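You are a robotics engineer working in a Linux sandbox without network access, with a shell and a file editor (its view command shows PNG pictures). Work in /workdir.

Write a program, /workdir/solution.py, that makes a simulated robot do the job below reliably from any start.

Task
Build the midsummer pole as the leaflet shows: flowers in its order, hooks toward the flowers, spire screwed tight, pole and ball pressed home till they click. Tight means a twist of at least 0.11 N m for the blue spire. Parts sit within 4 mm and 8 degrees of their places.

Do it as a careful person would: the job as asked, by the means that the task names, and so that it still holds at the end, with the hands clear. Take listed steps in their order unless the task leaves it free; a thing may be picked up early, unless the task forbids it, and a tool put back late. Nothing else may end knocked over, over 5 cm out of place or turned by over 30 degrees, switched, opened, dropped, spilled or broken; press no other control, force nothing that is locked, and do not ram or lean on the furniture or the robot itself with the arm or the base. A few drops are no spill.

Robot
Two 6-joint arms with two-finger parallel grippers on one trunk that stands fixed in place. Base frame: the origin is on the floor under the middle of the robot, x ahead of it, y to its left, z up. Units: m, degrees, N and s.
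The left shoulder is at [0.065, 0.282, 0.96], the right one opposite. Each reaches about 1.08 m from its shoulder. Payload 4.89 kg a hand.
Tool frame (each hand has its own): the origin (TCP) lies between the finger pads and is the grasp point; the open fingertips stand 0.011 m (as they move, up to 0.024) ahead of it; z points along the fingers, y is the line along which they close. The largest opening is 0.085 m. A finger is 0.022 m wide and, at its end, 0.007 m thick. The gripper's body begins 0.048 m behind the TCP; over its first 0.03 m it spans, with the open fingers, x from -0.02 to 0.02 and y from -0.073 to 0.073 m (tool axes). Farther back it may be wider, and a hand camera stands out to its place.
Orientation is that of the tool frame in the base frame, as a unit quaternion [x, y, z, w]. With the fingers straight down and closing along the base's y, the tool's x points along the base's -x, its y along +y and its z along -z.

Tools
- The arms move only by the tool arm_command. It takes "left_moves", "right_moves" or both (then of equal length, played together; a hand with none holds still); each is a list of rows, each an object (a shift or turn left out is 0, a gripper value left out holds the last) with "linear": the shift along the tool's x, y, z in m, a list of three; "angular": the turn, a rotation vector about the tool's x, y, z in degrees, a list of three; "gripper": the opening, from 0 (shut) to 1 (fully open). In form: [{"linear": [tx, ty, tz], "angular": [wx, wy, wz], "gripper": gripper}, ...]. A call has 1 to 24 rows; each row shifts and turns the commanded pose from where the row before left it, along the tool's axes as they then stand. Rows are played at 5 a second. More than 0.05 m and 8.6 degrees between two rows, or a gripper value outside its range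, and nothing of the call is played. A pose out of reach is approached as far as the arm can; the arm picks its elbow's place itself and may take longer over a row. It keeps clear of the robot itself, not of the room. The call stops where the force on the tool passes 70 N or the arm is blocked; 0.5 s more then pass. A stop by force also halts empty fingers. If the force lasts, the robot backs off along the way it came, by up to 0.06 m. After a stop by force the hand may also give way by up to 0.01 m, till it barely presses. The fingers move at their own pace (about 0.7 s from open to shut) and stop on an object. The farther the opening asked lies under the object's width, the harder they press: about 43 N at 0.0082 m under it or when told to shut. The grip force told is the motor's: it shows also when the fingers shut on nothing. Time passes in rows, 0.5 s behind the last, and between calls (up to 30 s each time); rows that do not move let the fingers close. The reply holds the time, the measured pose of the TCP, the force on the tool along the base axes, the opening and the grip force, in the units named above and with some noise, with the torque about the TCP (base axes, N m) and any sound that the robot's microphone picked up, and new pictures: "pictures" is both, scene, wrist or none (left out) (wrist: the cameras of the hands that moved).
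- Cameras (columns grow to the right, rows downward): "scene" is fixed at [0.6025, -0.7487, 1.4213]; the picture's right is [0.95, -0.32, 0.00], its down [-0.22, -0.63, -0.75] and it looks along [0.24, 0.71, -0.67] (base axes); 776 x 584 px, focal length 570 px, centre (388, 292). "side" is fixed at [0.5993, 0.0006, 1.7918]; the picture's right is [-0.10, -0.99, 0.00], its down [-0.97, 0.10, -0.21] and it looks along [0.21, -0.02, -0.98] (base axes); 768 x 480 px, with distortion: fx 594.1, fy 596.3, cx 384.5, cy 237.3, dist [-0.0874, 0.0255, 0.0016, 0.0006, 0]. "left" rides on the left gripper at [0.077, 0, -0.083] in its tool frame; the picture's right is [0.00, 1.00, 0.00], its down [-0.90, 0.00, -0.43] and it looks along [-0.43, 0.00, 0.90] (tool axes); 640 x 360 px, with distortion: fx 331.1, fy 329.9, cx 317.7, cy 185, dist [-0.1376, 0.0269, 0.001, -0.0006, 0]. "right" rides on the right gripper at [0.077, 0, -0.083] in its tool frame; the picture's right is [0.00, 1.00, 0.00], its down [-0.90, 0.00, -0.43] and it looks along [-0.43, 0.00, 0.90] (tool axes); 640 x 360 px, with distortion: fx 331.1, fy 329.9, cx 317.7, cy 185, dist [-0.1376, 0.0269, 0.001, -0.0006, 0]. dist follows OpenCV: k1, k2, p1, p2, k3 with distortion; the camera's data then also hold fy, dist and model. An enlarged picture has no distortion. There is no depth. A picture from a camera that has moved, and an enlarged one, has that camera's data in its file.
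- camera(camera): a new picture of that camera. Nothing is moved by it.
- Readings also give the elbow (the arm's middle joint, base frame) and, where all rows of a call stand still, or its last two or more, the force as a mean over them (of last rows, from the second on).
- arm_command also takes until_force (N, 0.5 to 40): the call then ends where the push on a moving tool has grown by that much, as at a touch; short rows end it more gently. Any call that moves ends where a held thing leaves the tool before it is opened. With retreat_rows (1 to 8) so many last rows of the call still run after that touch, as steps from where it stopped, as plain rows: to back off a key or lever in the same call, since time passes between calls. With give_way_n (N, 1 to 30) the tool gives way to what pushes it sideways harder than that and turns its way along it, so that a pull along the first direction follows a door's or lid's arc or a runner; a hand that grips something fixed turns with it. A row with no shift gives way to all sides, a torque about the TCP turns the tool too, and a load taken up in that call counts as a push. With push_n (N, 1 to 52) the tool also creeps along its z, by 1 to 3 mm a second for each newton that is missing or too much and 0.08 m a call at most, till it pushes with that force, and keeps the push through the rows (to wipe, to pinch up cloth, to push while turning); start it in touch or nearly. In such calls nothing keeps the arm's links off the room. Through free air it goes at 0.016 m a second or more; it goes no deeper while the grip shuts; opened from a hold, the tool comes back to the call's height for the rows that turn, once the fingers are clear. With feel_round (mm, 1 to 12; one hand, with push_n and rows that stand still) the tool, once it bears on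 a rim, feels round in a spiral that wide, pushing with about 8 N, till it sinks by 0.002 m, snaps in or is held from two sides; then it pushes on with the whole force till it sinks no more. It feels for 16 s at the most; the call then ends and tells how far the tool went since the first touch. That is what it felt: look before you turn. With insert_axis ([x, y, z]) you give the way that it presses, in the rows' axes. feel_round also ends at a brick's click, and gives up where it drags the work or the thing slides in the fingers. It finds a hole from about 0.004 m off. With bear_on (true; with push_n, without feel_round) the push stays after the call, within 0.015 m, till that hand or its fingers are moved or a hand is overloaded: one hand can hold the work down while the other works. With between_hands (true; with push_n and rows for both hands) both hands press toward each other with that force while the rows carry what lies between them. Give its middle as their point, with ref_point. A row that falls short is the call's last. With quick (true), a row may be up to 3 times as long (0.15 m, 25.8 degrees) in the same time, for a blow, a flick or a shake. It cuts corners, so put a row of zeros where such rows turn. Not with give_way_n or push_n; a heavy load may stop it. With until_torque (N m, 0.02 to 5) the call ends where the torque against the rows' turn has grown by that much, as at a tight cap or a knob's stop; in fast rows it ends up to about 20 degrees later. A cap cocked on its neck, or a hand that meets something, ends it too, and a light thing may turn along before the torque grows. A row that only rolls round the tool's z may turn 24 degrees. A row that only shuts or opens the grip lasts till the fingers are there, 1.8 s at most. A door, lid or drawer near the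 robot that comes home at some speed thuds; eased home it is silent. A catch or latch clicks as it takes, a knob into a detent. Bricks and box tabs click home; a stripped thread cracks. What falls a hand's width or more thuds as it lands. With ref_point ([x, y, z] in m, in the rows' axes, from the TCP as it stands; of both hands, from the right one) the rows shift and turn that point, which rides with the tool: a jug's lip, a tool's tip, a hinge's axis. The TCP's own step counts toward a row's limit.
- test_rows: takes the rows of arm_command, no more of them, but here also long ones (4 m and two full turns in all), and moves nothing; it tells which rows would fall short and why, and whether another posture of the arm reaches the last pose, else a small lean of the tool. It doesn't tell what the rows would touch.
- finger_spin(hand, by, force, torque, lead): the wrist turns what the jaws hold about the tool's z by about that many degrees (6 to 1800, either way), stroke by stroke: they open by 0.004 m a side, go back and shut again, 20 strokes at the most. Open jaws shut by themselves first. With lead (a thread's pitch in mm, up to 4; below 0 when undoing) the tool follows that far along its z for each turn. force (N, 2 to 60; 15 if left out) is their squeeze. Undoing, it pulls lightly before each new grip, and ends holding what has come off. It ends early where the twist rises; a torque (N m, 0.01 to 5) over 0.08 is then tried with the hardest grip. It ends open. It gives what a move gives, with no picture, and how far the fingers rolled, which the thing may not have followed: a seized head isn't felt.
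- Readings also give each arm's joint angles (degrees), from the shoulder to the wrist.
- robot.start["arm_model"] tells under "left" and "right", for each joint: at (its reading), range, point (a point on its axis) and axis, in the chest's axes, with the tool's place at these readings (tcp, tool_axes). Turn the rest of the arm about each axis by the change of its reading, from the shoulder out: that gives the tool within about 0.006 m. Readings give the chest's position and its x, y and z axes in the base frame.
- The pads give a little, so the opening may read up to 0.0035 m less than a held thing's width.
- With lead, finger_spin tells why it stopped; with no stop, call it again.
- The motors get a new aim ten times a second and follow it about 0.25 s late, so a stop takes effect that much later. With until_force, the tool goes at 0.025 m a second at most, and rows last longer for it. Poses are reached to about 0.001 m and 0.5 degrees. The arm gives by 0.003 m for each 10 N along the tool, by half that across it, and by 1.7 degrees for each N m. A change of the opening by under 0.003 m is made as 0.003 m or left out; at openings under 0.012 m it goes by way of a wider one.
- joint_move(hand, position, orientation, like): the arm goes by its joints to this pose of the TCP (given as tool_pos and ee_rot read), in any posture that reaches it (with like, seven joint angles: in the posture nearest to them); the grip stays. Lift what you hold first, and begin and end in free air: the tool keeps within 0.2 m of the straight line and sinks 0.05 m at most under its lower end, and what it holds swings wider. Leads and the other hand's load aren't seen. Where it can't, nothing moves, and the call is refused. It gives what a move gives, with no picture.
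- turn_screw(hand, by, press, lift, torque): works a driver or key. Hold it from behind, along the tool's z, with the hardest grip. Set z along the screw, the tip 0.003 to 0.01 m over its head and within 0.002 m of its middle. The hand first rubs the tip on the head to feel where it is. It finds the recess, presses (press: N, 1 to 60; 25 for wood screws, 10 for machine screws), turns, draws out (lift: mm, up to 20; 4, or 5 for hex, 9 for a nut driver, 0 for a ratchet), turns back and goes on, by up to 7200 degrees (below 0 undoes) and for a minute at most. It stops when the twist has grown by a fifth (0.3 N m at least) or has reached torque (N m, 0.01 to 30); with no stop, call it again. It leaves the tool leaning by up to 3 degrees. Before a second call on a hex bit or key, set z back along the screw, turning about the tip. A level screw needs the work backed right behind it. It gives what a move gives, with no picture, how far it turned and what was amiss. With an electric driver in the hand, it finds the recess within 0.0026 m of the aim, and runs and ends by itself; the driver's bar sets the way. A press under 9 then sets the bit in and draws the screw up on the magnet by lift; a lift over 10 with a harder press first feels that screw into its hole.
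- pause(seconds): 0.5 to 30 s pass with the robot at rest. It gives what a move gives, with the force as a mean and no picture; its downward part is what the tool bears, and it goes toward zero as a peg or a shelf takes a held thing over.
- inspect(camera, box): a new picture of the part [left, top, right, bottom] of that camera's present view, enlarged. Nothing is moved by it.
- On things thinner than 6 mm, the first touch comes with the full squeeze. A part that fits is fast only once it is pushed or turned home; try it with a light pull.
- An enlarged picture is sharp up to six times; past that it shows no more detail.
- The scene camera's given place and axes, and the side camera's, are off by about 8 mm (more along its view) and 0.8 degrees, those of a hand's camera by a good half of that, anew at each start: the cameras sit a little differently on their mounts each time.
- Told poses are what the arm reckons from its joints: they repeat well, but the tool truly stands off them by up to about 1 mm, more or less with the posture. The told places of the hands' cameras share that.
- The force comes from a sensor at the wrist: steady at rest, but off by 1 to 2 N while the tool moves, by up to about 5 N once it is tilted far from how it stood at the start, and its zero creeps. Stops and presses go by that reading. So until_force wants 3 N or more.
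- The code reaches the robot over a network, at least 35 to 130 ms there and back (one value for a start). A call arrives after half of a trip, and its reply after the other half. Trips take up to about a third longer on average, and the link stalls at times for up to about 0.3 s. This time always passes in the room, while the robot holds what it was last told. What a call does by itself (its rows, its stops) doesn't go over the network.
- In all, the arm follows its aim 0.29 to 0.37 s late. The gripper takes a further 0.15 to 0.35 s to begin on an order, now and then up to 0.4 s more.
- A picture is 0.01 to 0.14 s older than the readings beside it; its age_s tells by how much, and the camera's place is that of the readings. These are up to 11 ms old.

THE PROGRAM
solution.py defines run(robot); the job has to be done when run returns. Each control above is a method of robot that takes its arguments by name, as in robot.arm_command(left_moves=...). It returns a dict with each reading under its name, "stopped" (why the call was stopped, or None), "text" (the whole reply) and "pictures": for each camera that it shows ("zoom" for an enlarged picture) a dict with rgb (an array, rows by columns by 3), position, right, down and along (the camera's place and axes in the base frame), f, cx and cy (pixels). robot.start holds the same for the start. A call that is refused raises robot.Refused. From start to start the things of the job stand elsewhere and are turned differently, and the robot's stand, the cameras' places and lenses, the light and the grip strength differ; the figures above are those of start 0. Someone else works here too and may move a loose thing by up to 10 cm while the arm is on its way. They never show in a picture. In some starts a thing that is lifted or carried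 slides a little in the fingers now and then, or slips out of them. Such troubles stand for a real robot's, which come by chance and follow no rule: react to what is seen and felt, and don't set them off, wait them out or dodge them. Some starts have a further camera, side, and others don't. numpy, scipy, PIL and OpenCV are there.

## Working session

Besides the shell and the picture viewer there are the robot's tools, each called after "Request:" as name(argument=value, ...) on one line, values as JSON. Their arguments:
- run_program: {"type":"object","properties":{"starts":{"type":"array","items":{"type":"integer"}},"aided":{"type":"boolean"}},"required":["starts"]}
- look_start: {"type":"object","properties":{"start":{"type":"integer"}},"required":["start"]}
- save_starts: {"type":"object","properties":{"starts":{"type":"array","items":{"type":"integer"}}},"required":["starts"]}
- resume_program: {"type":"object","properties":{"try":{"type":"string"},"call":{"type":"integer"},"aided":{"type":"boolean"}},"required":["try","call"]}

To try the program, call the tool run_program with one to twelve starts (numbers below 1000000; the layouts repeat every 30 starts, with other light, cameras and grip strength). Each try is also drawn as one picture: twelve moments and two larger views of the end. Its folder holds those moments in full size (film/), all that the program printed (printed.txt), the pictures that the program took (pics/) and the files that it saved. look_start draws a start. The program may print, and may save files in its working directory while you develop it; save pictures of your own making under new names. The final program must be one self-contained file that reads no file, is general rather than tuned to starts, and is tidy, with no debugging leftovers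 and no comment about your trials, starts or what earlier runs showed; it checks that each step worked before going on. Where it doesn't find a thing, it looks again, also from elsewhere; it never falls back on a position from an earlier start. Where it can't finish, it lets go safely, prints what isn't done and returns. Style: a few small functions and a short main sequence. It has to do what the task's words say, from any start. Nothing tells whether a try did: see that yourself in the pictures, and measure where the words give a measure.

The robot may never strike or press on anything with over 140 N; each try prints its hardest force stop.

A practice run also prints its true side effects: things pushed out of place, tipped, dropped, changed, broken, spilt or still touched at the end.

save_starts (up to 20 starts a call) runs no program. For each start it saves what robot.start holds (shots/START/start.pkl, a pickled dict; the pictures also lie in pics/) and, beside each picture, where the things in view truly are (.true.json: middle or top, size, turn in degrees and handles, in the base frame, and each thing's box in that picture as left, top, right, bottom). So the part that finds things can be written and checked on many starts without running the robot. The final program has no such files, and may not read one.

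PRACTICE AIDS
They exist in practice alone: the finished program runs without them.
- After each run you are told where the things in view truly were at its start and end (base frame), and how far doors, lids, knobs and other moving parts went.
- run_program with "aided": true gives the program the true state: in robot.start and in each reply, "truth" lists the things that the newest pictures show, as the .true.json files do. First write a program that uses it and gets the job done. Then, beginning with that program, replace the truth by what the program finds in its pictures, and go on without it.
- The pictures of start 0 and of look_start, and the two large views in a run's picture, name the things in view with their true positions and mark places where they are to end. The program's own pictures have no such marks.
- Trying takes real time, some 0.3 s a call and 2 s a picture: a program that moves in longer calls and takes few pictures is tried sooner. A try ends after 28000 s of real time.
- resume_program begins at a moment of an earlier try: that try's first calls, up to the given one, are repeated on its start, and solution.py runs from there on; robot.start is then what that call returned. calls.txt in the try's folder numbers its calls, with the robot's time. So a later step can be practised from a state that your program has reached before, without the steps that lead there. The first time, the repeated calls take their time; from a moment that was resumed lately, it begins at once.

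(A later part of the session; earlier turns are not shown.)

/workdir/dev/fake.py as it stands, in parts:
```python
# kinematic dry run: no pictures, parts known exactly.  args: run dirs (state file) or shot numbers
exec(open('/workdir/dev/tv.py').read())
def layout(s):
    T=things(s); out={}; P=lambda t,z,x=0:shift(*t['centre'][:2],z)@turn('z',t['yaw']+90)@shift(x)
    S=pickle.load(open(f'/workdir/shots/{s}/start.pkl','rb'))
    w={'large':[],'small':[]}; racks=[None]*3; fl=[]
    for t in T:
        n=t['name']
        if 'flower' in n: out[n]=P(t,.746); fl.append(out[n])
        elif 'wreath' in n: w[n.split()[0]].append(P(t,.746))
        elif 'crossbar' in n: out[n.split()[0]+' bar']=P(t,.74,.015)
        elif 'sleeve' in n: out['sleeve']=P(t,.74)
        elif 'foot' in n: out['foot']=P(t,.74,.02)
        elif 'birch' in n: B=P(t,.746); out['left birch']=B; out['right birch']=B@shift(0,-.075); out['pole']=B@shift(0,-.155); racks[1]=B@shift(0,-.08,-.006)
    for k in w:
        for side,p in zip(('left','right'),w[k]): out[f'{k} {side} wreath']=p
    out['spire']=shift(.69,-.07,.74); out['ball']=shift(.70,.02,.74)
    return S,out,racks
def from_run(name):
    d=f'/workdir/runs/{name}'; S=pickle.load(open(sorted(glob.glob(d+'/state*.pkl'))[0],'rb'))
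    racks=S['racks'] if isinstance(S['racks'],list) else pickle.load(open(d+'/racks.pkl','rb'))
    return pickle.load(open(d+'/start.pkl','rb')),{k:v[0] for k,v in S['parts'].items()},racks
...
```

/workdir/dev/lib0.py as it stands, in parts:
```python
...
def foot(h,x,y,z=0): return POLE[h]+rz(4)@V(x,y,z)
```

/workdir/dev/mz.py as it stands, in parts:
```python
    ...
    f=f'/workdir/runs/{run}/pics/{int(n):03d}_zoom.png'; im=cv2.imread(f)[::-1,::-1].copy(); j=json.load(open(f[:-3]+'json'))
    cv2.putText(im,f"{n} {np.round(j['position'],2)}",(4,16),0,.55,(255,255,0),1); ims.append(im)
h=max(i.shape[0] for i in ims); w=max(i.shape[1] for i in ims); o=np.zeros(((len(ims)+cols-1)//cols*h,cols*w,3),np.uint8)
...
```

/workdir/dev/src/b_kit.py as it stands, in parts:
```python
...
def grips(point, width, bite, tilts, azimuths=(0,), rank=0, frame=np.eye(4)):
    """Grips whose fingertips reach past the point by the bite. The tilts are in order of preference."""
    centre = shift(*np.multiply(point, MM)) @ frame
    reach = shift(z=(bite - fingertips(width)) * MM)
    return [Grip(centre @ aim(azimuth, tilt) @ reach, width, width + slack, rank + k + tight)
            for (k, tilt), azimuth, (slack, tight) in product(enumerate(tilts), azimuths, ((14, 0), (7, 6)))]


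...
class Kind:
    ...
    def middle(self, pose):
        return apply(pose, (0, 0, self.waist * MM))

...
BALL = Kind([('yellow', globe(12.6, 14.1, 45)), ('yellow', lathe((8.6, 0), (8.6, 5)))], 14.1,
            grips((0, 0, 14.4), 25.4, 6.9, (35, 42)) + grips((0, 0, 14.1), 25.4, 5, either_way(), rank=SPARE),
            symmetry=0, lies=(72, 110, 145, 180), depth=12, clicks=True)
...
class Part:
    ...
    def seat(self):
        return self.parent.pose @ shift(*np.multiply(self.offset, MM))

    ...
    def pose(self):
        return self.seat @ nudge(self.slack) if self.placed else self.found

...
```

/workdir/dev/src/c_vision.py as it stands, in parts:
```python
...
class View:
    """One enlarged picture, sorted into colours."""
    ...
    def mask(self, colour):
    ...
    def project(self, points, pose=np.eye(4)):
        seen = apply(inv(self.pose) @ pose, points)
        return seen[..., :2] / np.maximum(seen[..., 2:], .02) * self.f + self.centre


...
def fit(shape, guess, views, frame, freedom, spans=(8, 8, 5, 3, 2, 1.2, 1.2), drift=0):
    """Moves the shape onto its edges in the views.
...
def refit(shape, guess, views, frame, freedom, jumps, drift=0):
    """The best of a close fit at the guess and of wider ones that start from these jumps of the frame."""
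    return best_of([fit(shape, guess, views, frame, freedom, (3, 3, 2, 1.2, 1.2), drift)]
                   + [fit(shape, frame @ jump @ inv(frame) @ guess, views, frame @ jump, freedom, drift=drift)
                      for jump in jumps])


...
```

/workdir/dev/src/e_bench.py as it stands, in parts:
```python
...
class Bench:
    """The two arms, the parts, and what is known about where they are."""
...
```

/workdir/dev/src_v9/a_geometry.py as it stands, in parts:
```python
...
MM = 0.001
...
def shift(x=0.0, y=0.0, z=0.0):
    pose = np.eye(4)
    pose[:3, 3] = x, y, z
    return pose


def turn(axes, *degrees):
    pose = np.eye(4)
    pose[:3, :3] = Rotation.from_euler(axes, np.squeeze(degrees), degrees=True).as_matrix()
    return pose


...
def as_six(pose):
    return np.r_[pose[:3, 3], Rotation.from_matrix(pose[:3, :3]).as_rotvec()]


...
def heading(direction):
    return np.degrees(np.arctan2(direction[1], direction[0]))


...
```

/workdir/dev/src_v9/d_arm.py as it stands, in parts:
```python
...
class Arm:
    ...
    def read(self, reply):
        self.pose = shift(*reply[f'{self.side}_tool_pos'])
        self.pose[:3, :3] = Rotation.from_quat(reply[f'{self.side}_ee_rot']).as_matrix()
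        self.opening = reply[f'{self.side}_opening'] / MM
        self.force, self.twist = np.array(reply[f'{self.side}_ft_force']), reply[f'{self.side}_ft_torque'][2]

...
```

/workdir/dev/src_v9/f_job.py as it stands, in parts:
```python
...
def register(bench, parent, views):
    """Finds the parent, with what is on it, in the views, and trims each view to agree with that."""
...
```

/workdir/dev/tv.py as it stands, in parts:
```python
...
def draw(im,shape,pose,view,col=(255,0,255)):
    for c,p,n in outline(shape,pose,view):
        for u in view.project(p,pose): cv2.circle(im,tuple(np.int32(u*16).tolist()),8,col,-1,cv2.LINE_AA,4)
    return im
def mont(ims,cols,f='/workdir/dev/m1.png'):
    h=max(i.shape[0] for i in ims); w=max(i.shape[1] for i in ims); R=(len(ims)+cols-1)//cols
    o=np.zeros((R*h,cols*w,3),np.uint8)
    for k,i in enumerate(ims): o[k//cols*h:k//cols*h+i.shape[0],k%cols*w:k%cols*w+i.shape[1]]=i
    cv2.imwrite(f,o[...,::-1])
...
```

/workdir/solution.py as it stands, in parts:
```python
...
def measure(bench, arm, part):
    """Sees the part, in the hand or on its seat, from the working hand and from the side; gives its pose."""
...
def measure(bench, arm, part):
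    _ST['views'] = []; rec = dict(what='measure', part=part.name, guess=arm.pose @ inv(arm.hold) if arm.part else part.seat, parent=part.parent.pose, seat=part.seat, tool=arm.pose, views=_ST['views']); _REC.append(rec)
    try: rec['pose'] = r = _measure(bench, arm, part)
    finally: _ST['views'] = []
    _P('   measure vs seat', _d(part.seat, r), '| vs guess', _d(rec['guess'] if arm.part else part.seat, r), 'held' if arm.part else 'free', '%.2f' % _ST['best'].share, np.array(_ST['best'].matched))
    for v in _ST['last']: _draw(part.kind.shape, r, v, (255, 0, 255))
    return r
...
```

View /workdir/dev/m1.png

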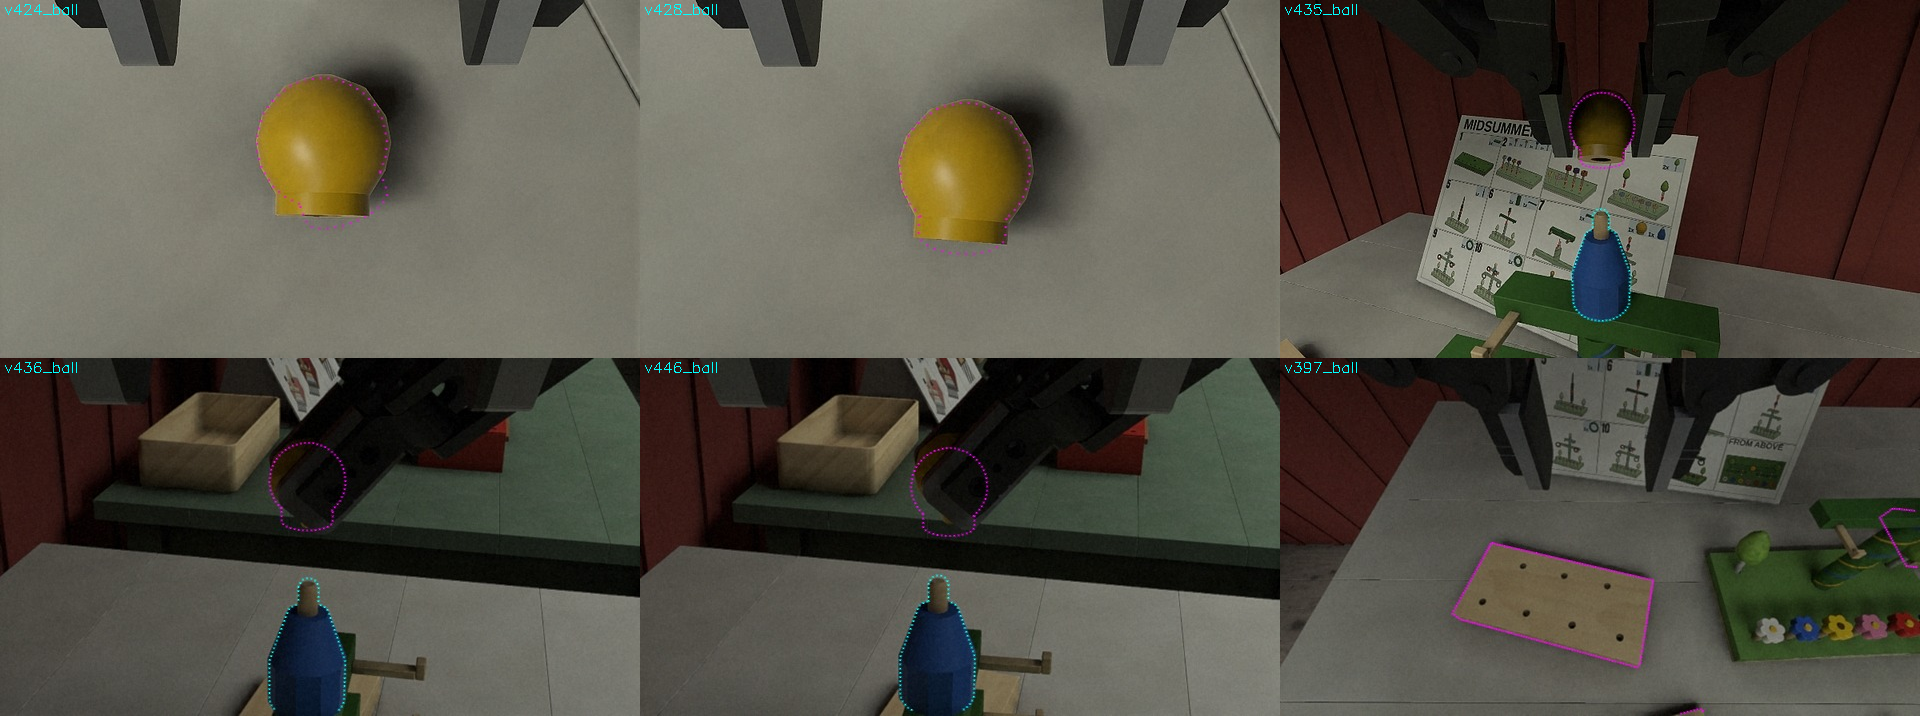

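```bash
cd /workdir
cat > dev/t30.py <<'EOF'
exec(open('/workdir/dev/tv.py').read())
d='/workdir/runs/036_start29'; S=pickle.load(open(sorted(glob.glob(d+'/state*.pkl'))[-2],'rb')); st=pickle.load(open(d+'/start.pkl','rb'))
class R: start=st
B=Bench(R)
for a,x in zip(B.arms,S['arms']): a.mount,a.grey=x
for p in [B.foot]+B.parts: p.found,p.placed,p.slack=S['parts'][p.name]
ball=[p for p in B.parts if p.name=='ball'][0]; L,A=B.arms
def V(n,arm,pt):
    f=f'/workdir/runs/035_start29/pics/{n}_zoom'; j=json.load(open(f+'.json')); j['rgb']=np.ascontiguousarray(cv2.imread(f+'.png')[...,::-1])
    v=View(j,arm.mount,arm.grey,norm(np.array(j['position'])-pt)); v.im=j['rgb'].copy(); return v
vs=[V(431,A,ball.seat[:3,3]),V(432,L,ball.seat[:3,3])]
A.pose=vs[0].told@inv(A.camera); guess=A.pose@inv(BALL.grips[0].pose)
B.foot.found=shift(*(guess-ball.seat)[:2,3])@B.foot.found
register(B,ball.parent,vs); print('guess vs seat',(guess-ball.seat)[:3,3]*1000)
frame=shift(*BALL.middle(guess))@turn('z',heading(A.pose[:3,2]))
for s in (None,0,7,14,21):
    m=fit(BALL.shape,guess,vs,frame,(6,3,6,2,6,0),(3,3,2,1.2,1.2)) if s is None else fit(BALL.shape,shift(z=-s*MM)@guess,vs,shift(z=-s*MM)@frame,(6,3,6,2,6,0))
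    print(s,(m.pose-guess)[:3,3]*1000,np.degrees(as_six(inv(guess)@m.pose)[3:]),round(m.share,2),m.matched,m.looked)
m=refit(BALL.shape,guess,vs,frame,(6,3,6,2,6,0),[shift(z=-s*MM) for s in (0,7,14,21)])
ims=[]
for v in vs:
    c=v.project(BALL.middle(guess)).astype(int); im=np.uint8(255*(v.im/255.)**.5); draw(im,BALL.shape,m.pose,v); cut=lambda i:cv2.resize(i[max(c[1]-70,0):c[1]+70,c[0]-70:c[0]+70][::-1,::-1],None,fx=2.5,fy=2.5)
    ims+=[cut(im),cut(np.uint8(np.dstack([v.mask('yellow'),v.mask('gripper')*.5,v.mask('gripper')*.5])*255))]
mont(ims,4)
EOF
OMP_NUM_THREADS=1 python dev/t30.py
```

```text
guess vs seat [ 0.71 -1.06 34.28]
None [ 1.35 -0.55 -0.74] [-0.03 -0.65 -0.  ] 0.53 [np.int64(39), np.int64(24)] (np.int64(70), np.int64(39))
0 [ 1.37 -0.59 -0.74] [-0.02 -0.67 -0.  ] 0.52 [np.int64(39), np.int64(24)] (np.int64(71), np.int64(39))
7 [ 1.36 -0.6  -0.76] [-0.02 -0.55  0.  ] 0.52 [np.int64(39), np.int64(24)] (np.int64(71), np.int64(39))
14 [-0.56 -1.99 -8.85] [0.03 0.06 0.  ] 0.22 [np.int64(19), np.int64(6)] (np.int64(63), np.int64(41))
21 [ -0.49   0.98 -19.67] [-0.01  0.06 -0.  ] 0.04 [np.int64(2), np.int64(3)] (np.int64(66), np.int64(40))
```

View /workdir/dev/m1.png

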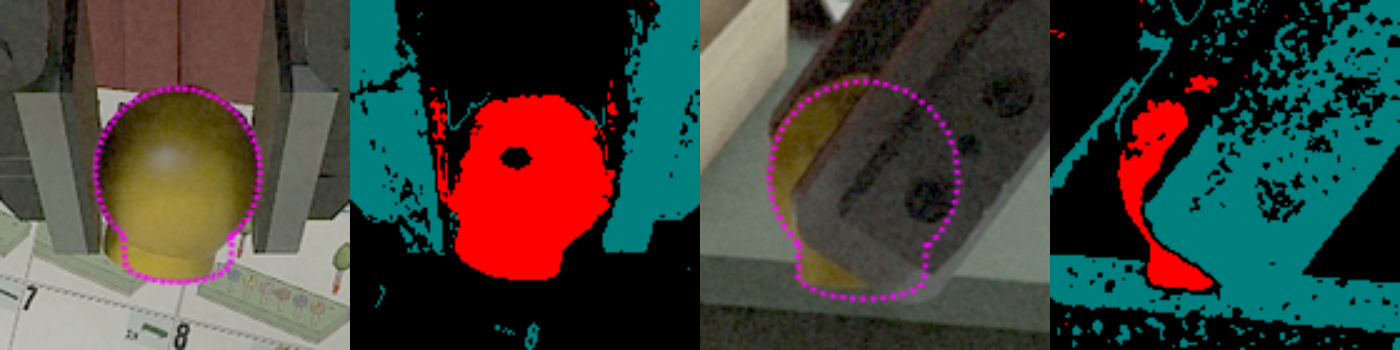

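```bash
cd /workdir
grep -n "test_rows" -r dev/*.py runs/00*/solution.py | head -3; grep -A14 "== white" runs/036_start29/out.txt | tail -3 | cut -c1-150; sed -n '/== white/,/== blue/p' runs/036_start29/out.txt | grep 'measure vs' | cut -c1-130; python - <<'EOF'
import cv2,glob,numpy as np
d='/workdir/runs/036_start29/'
fs=sorted(glob.glob(d+'v*.jpg')); print([f.split('/')[-1][1:-4] for f in fs if 290<int(f.split('/')[-1][1:4])<412])
def g(n): return cv2.imread(glob.glob(d+f'v{n:03d}_*.jpg')[0])
n0=[int(f.split('/')[-1][1:4]) for f in fs if 'spire' in f][-1]
film=cv2.imread(d+'film.png')[620:800,640:1280]
ims=[g(n0)[100:280,180:500],g(397)[170:350,320:640],g(401)[0:180,0:320],film[:,320:]]
cv2.imwrite('/workdir/dev/m1.png',cv2.resize(np.uint8(255*(np.vstack([np.hstack(ims[:2]),np.hstack(ims[2:])])/255.)**.7),None,fx=2,fy=2))
EOF
```

```text
   measure vs seat [ 0.2  0.6 40. ] [ 0.5 -0.6 -0.5] | vs guess [-0.2  0.9  0.4] [ 0.5 -0.7 -0.2] held 0.67 [85 53]
  37 t=82.8 l lower<mount n=3 p=[802.2  51.  830.2] F=[ 1.2  0.3 -0.6] T=[-0.12, 0.12, -0.03] o=25.1 left joints allow a turn about the tool's z of: [
  38 t=86.6 l lower<mount n=16 p=[802.5  50.4 809.9] F=[0.5 0.9 3. ] T=[-0.14, 0.16, -0.05] o=25.1 left joints allow a turn about the tool's z of: [15
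   measure vs seat [ 0.2  0.6 40. ] [ 0.5 -0.6 -0.5] | vs guess [-0.2  0.9  0.4] [ 0.5 -0.7 -0.2] held 0.67 [85 53]
   measure vs seat [ 0.2 -0.1  0.4] [-0.  -0.3 -0.2] | vs guess [ 0.2 -0.1  0.4] [-0.  -0.3 -0.2] free 0.59 [91 60]
['384_spire', '386_ball', '395_ball', '397_ball', '399_ball', '401_ball', '403_ball', '405_ball', '407_ball', '409_ball', '411_ball']
```

View /workdir/dev/m1.png

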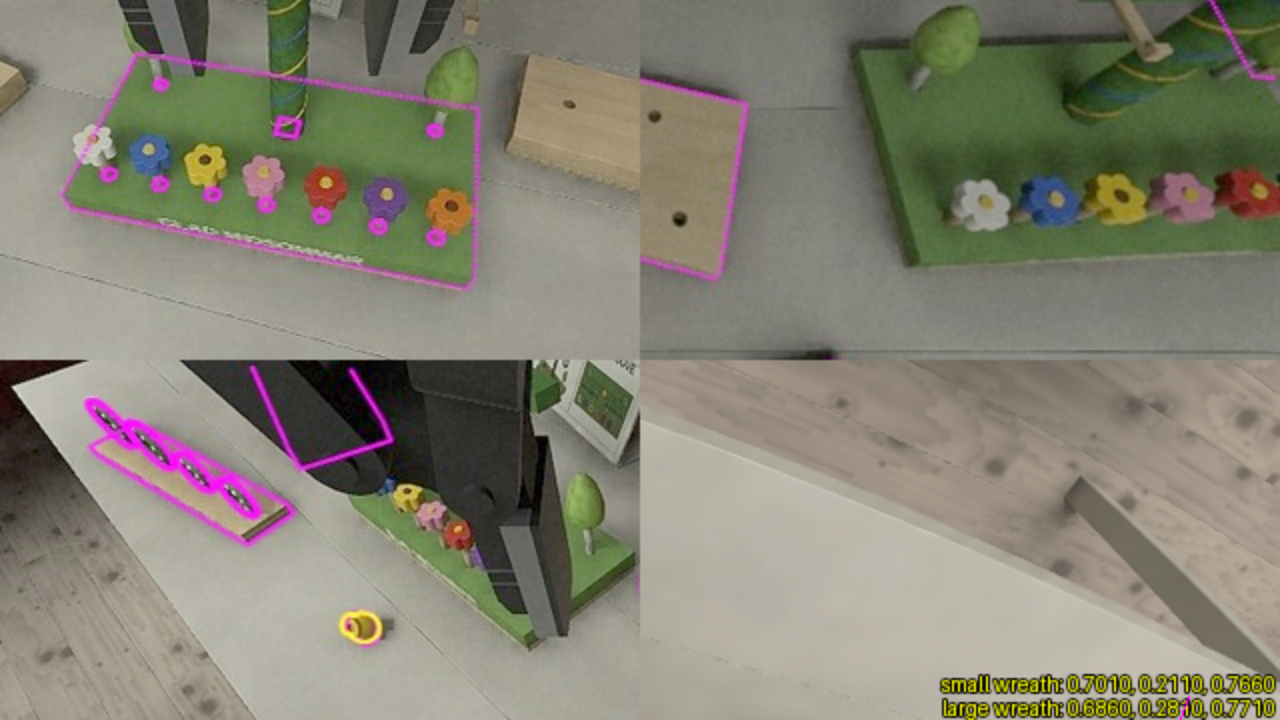

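```bash
cd /workdir; ls runs/036_start29/film | tail -4; sed -n '/== ball/,/END/p' runs/036_start29/out.txt | grep -E "^ +4(1[2-9]|2[0-9]|3[0-4]) " | grep -v -E "fingers" | sed -e 's/.*\( 4[0-9][0-9] t=[0-9.]*\).* F=\(\[[^]]*\]\) T=\(\[[^]]*\]\).*/\1 \2 \3/' | tr '\n' ';'; python - <<'EOF'
import cv2,glob,numpy as np
d='/workdir/runs/036_start29/'
f=sorted(glob.glob(d+'film/*'))[-3:]
ims=[cv2.resize(cv2.imread(p)[230:380,300:470],None,fx=2.6,fy=2.6,interpolation=cv2.INTER_CUBIC) for p in f]
cv2.imwrite('/workdir/dev/m1.png',np.uint8(255*(np.hstack(ims)/255.)**.7))
EOF
```

```text
08_533s.png
09_745s.png
10_906s.png
11_1051s.png
 412 t=874.5 [0.8 1.3 0.1] [-0.19, 0.13, 0.01]; 414 t=905.8 [ 1.3  1.2 -0.1] [-0.19, 0.2, -0.01]; 415 t=909.0 [1.5 1.3 0.1] [-0.18, 0.22, -0.01]; 417 t=911.9 [ 1.7  0.8 -0.2] [-0.09, 0.24, -0.05]; 418 t=915.6 [ 0.7 -1.3  2.4] [-0.05, 0.22, 0.2]; 419 t=919.3 [ 0.8 -0.9  3.8] [-0.17, 0.23, 0.19]; 421 t=921.9 [ 1.  -0.6  2.8] [-0.16, 0.26, 0.21]; 422 t=924.8 [ 0.3 -0.2 -0.5] [-0.01, -0.01, 0.01]; 423 t=928.9 [ 1.2  1.3 -1.4] [-0.27, 0.22, -0.03]; 425 t=931.3 [ 0.8  1.9 -1.4] [-0.4, 0.15, -0.06]; 427 t=933.5 [ 1.5  2.3 -1. ] [-0.38, 0.24, -0.02]; 429 t=935.0 [ 1.5  2.1 -1.6] [-0.39, 0.27, -0.05]; 430 t=938.3 [ 1.5  2.  -0.9] [-0.33, 0.23, -0.01]; 432 t=941.2 [ 2.1  2.1 -1.9] [-0.43, 0.35, -0.09]; 433 t=945.7 [ 0.2 -0.4  2.6] [-0.09, 0.33, 0.1]; 434 t=949.2 [-0.3  2.4 -0.2] [-0.37, 0.03, 0.05];
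```

View /workdir/dev/m1.png

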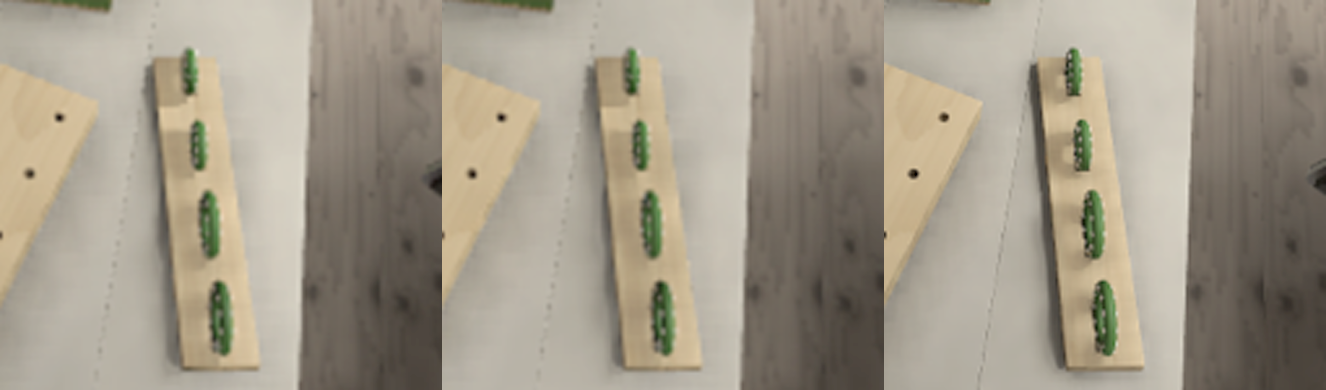

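```bash
cd /workdir; python - <<'EOF'
import cv2,glob,numpy as np
d='/workdir/runs/036_start29/'
f=sorted(glob.glob(d+'film/*'))[-2:]
ims=[cv2.resize(cv2.imread(p)[150:250,270:370],None,fx=4,fy=4,interpolation=cv2.INTER_CUBIC) for p in f]
cv2.imwrite('/workdir/dev/m1.png',np.hstack(ims))
EOF
```

```text
(no output)
```

View /workdir/dev/m1.png

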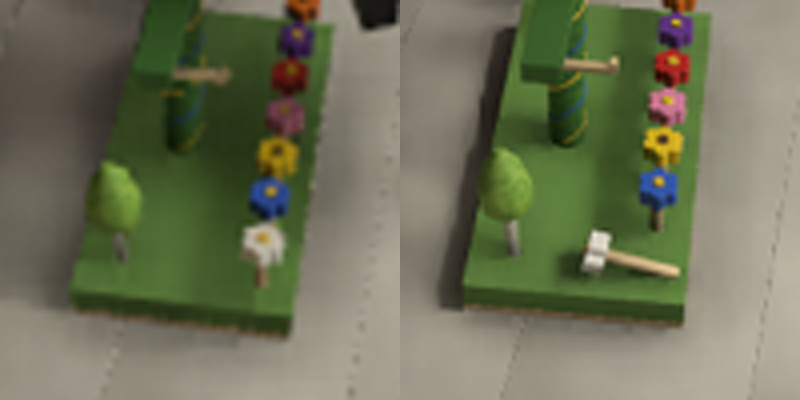

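```bash
cd /workdir
cat > solution.py <<'EOF'
def run(robot):
    for name, rows in dict(ok=[{'linear':[0,0,-.05]}]*2, far=[{'linear':[-.2,0,0]}]*3, meet=[{'linear':[.05,-.15,-.02]}]*4, roll=[{'angular':[0,0,100]}]*3).items():
        r = robot.test_rows(left_moves=rows)
        print(name, {k: v for k, v in r.items() if k != 'text'}, repr(r['text'][:330]))
EOF
```

```text
(no output)
```

Request:
run_program(starts=[0])

```text
start 0: the program ran to its end; ended at 0 s after 4 calls; force stops 0; side effects: none; picture: runs/037_start0/film.png
truly, at the start (base frame, m): pole foot middle [0.899, -0.052, 0.752], turned -86.0 degrees; long crossbar middle [0.721, -0.335, 0.747], turned -91.0 degrees; large wreath middle [0.704, 0.333, 0.771], turned -87.0 degrees; large wreath middle [0.708, 0.261, 0.771], turned -87.0 degrees; short crossbar middle [0.827, -0.269, 0.747], turned -92.0 degrees; small wreath middle [0.711, 0.189, 0.766], turned -87.0 degrees; small wreath middle [0.715, 0.117, 0.766], turned -87.0 degrees; pole sleeve middle [0.826, -0.376, 0.763], turned -108.0 degrees; white flower middle [0.82, 0.182, 0.775], turned -100.0 degrees; blue flower middle [0.892, 0.257, 0.775], turned -100.0 degrees; yellow flower middle [0.849, 0.353, 0.775], turned -100.0 degrees; pink flower middle [0.882, 0.2, 0.775], turned -100.0 degrees; red flower middle [0.83, 0.239, 0.775], turned -100.0 degrees; purple flower middle [0.84, 0.296, 0.775], turned -100.0 degrees; orange flower middle [0.902, 0.315, 0.775], turned -100.0 degrees; little birch middle [0.927, -0.262, 0.796], turned -86.0 degrees
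truly, at the end (base frame, m): pole foot middle [0.899, -0.052, 0.752], turned -86.0 degrees; long crossbar middle [0.721, -0.335, 0.747], turned -91.0 degrees; large wreath middle [0.704, 0.333, 0.771], turned -87.0 degrees; large wreath middle [0.708, 0.261, 0.771], turned -87.0 degrees; short crossbar middle [0.827, -0.269, 0.747], turned -92.0 degrees; small wreath middle [0.711, 0.189, 0.766], turned -87.0 degrees; small wreath middle [0.715, 0.117, 0.766], turned -87.0 degrees; pole sleeve middle [0.826, -0.376, 0.763], turned -108.0 degrees; white flower middle [0.82, 0.182, 0.775], turned -100.0 degrees; blue flower middle [0.892, 0.257, 0.775], turned -100.0 degrees; yellow flower middle [0.849, 0.353, 0.775], turned -100.0 degrees; pink flower middle [0.882, 0.2, 0.775], turned -100.0 degrees; red flower middle [0.83, 0.239, 0.775], turned -100.0 degrees; purple flower middle [0.84, 0.296, 0.775], turned -100.0 degrees; orange flower middle [0.902, 0.315, 0.775], turned -100.0 degrees; little birch middle [0.927, -0.262, 0.796], turned -86.0 degrees
ok {'stopped': None, 'every row is in reach': '', 'pictures': {}} 'every row is in reach'
far {'stopped': None, 'left hand would fall short': 'row 2, 3 (row 2: joint 3 at its end (1 is at the shoulder); short by 0.16 m and 0.0 degrees; no clear posture reaches the last pose from here)', 'pictures': {}} 'left hand would fall short: row 2, 3 (row 2: joint 3 at its end (1 is at the shoulder); short by 0.16 m and 0.0 degrees; no clear posture reaches the last pose from here)'
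meet {'stopped': None, 'left hand would fall short': 'row 4 (row 4: the arm would meet the other arm; short by 0.126 m and 0.0 degrees; no clear posture reaches the last pose from here)', 'pictures': {}} 'left hand would fall short: row 4 (row 4: the arm would meet the other arm; short by 0.126 m and 0.0 degrees; no clear posture reaches the last pose from here)'
roll {'stopped': None, 'left hand would fall short': 'row 2, 3 (row 2: joint 6 at its end (1 is at the shoulder); short by 0.002 m and 27.0 degrees; another posture of the arm reaches the last pose)', 'pictures': {}} 'left hand would fall short: row 2, 3 (row 2: joint 6 at its end (1 is at the shoulder); short by 0.002 m and 27.0 degrees; another posture of the arm reaches the last pose)'
```

Request:
save_starts(starts=[20,21,22,23,24,25,26,27,28,29])

```text
shots/20: start.pkl, pics/000_scene.true.json, pics/000_right.true.json, pics/000_left.true.json, pics/000_side.true.json
shots/21: start.pkl, pics/000_scene.true.json, pics/000_right.true.json, pics/000_left.true.json, pics/000_side.true.json
shots/22: start.pkl, pics/000_scene.true.json, pics/000_right.true.json, pics/000_left.true.json, pics/000_side.true.json
shots/23: start.pkl, pics/000_scene.true.json, pics/000_right.true.json, pics/000_left.true.json, pics/000_side.true.json
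shots/24: start.pkl, pics/000_scene.true.json, pics/000_right.true.json, pics/000_left.true.json, pics/000_side.true.json
shots/25: start.pkl, pics/000_scene.true.json, pics/000_right.true.json, pics/000_left.true.json, pics/000_side.true.json
shots/26: start.pkl, pics/000_scene.true.json, pics/000_right.true.json, pics/000_left.true.json, pics/000_side.true.json
shots/27: start.pkl, pics/000_scene.true.json, pics/000_right.true.json, pics/000_left.true.json, pics/000_side.true.json
shots/28: start.pkl, pics/000_scene.true.json, pics/000_right.true.json, pics/000_left.true.json, pics/000_side.true.json
shots/29: start.pkl, pics/000_scene.true.json, pics/000_right.true.json, pics/000_left.true.json, pics/000_side.true.json
```

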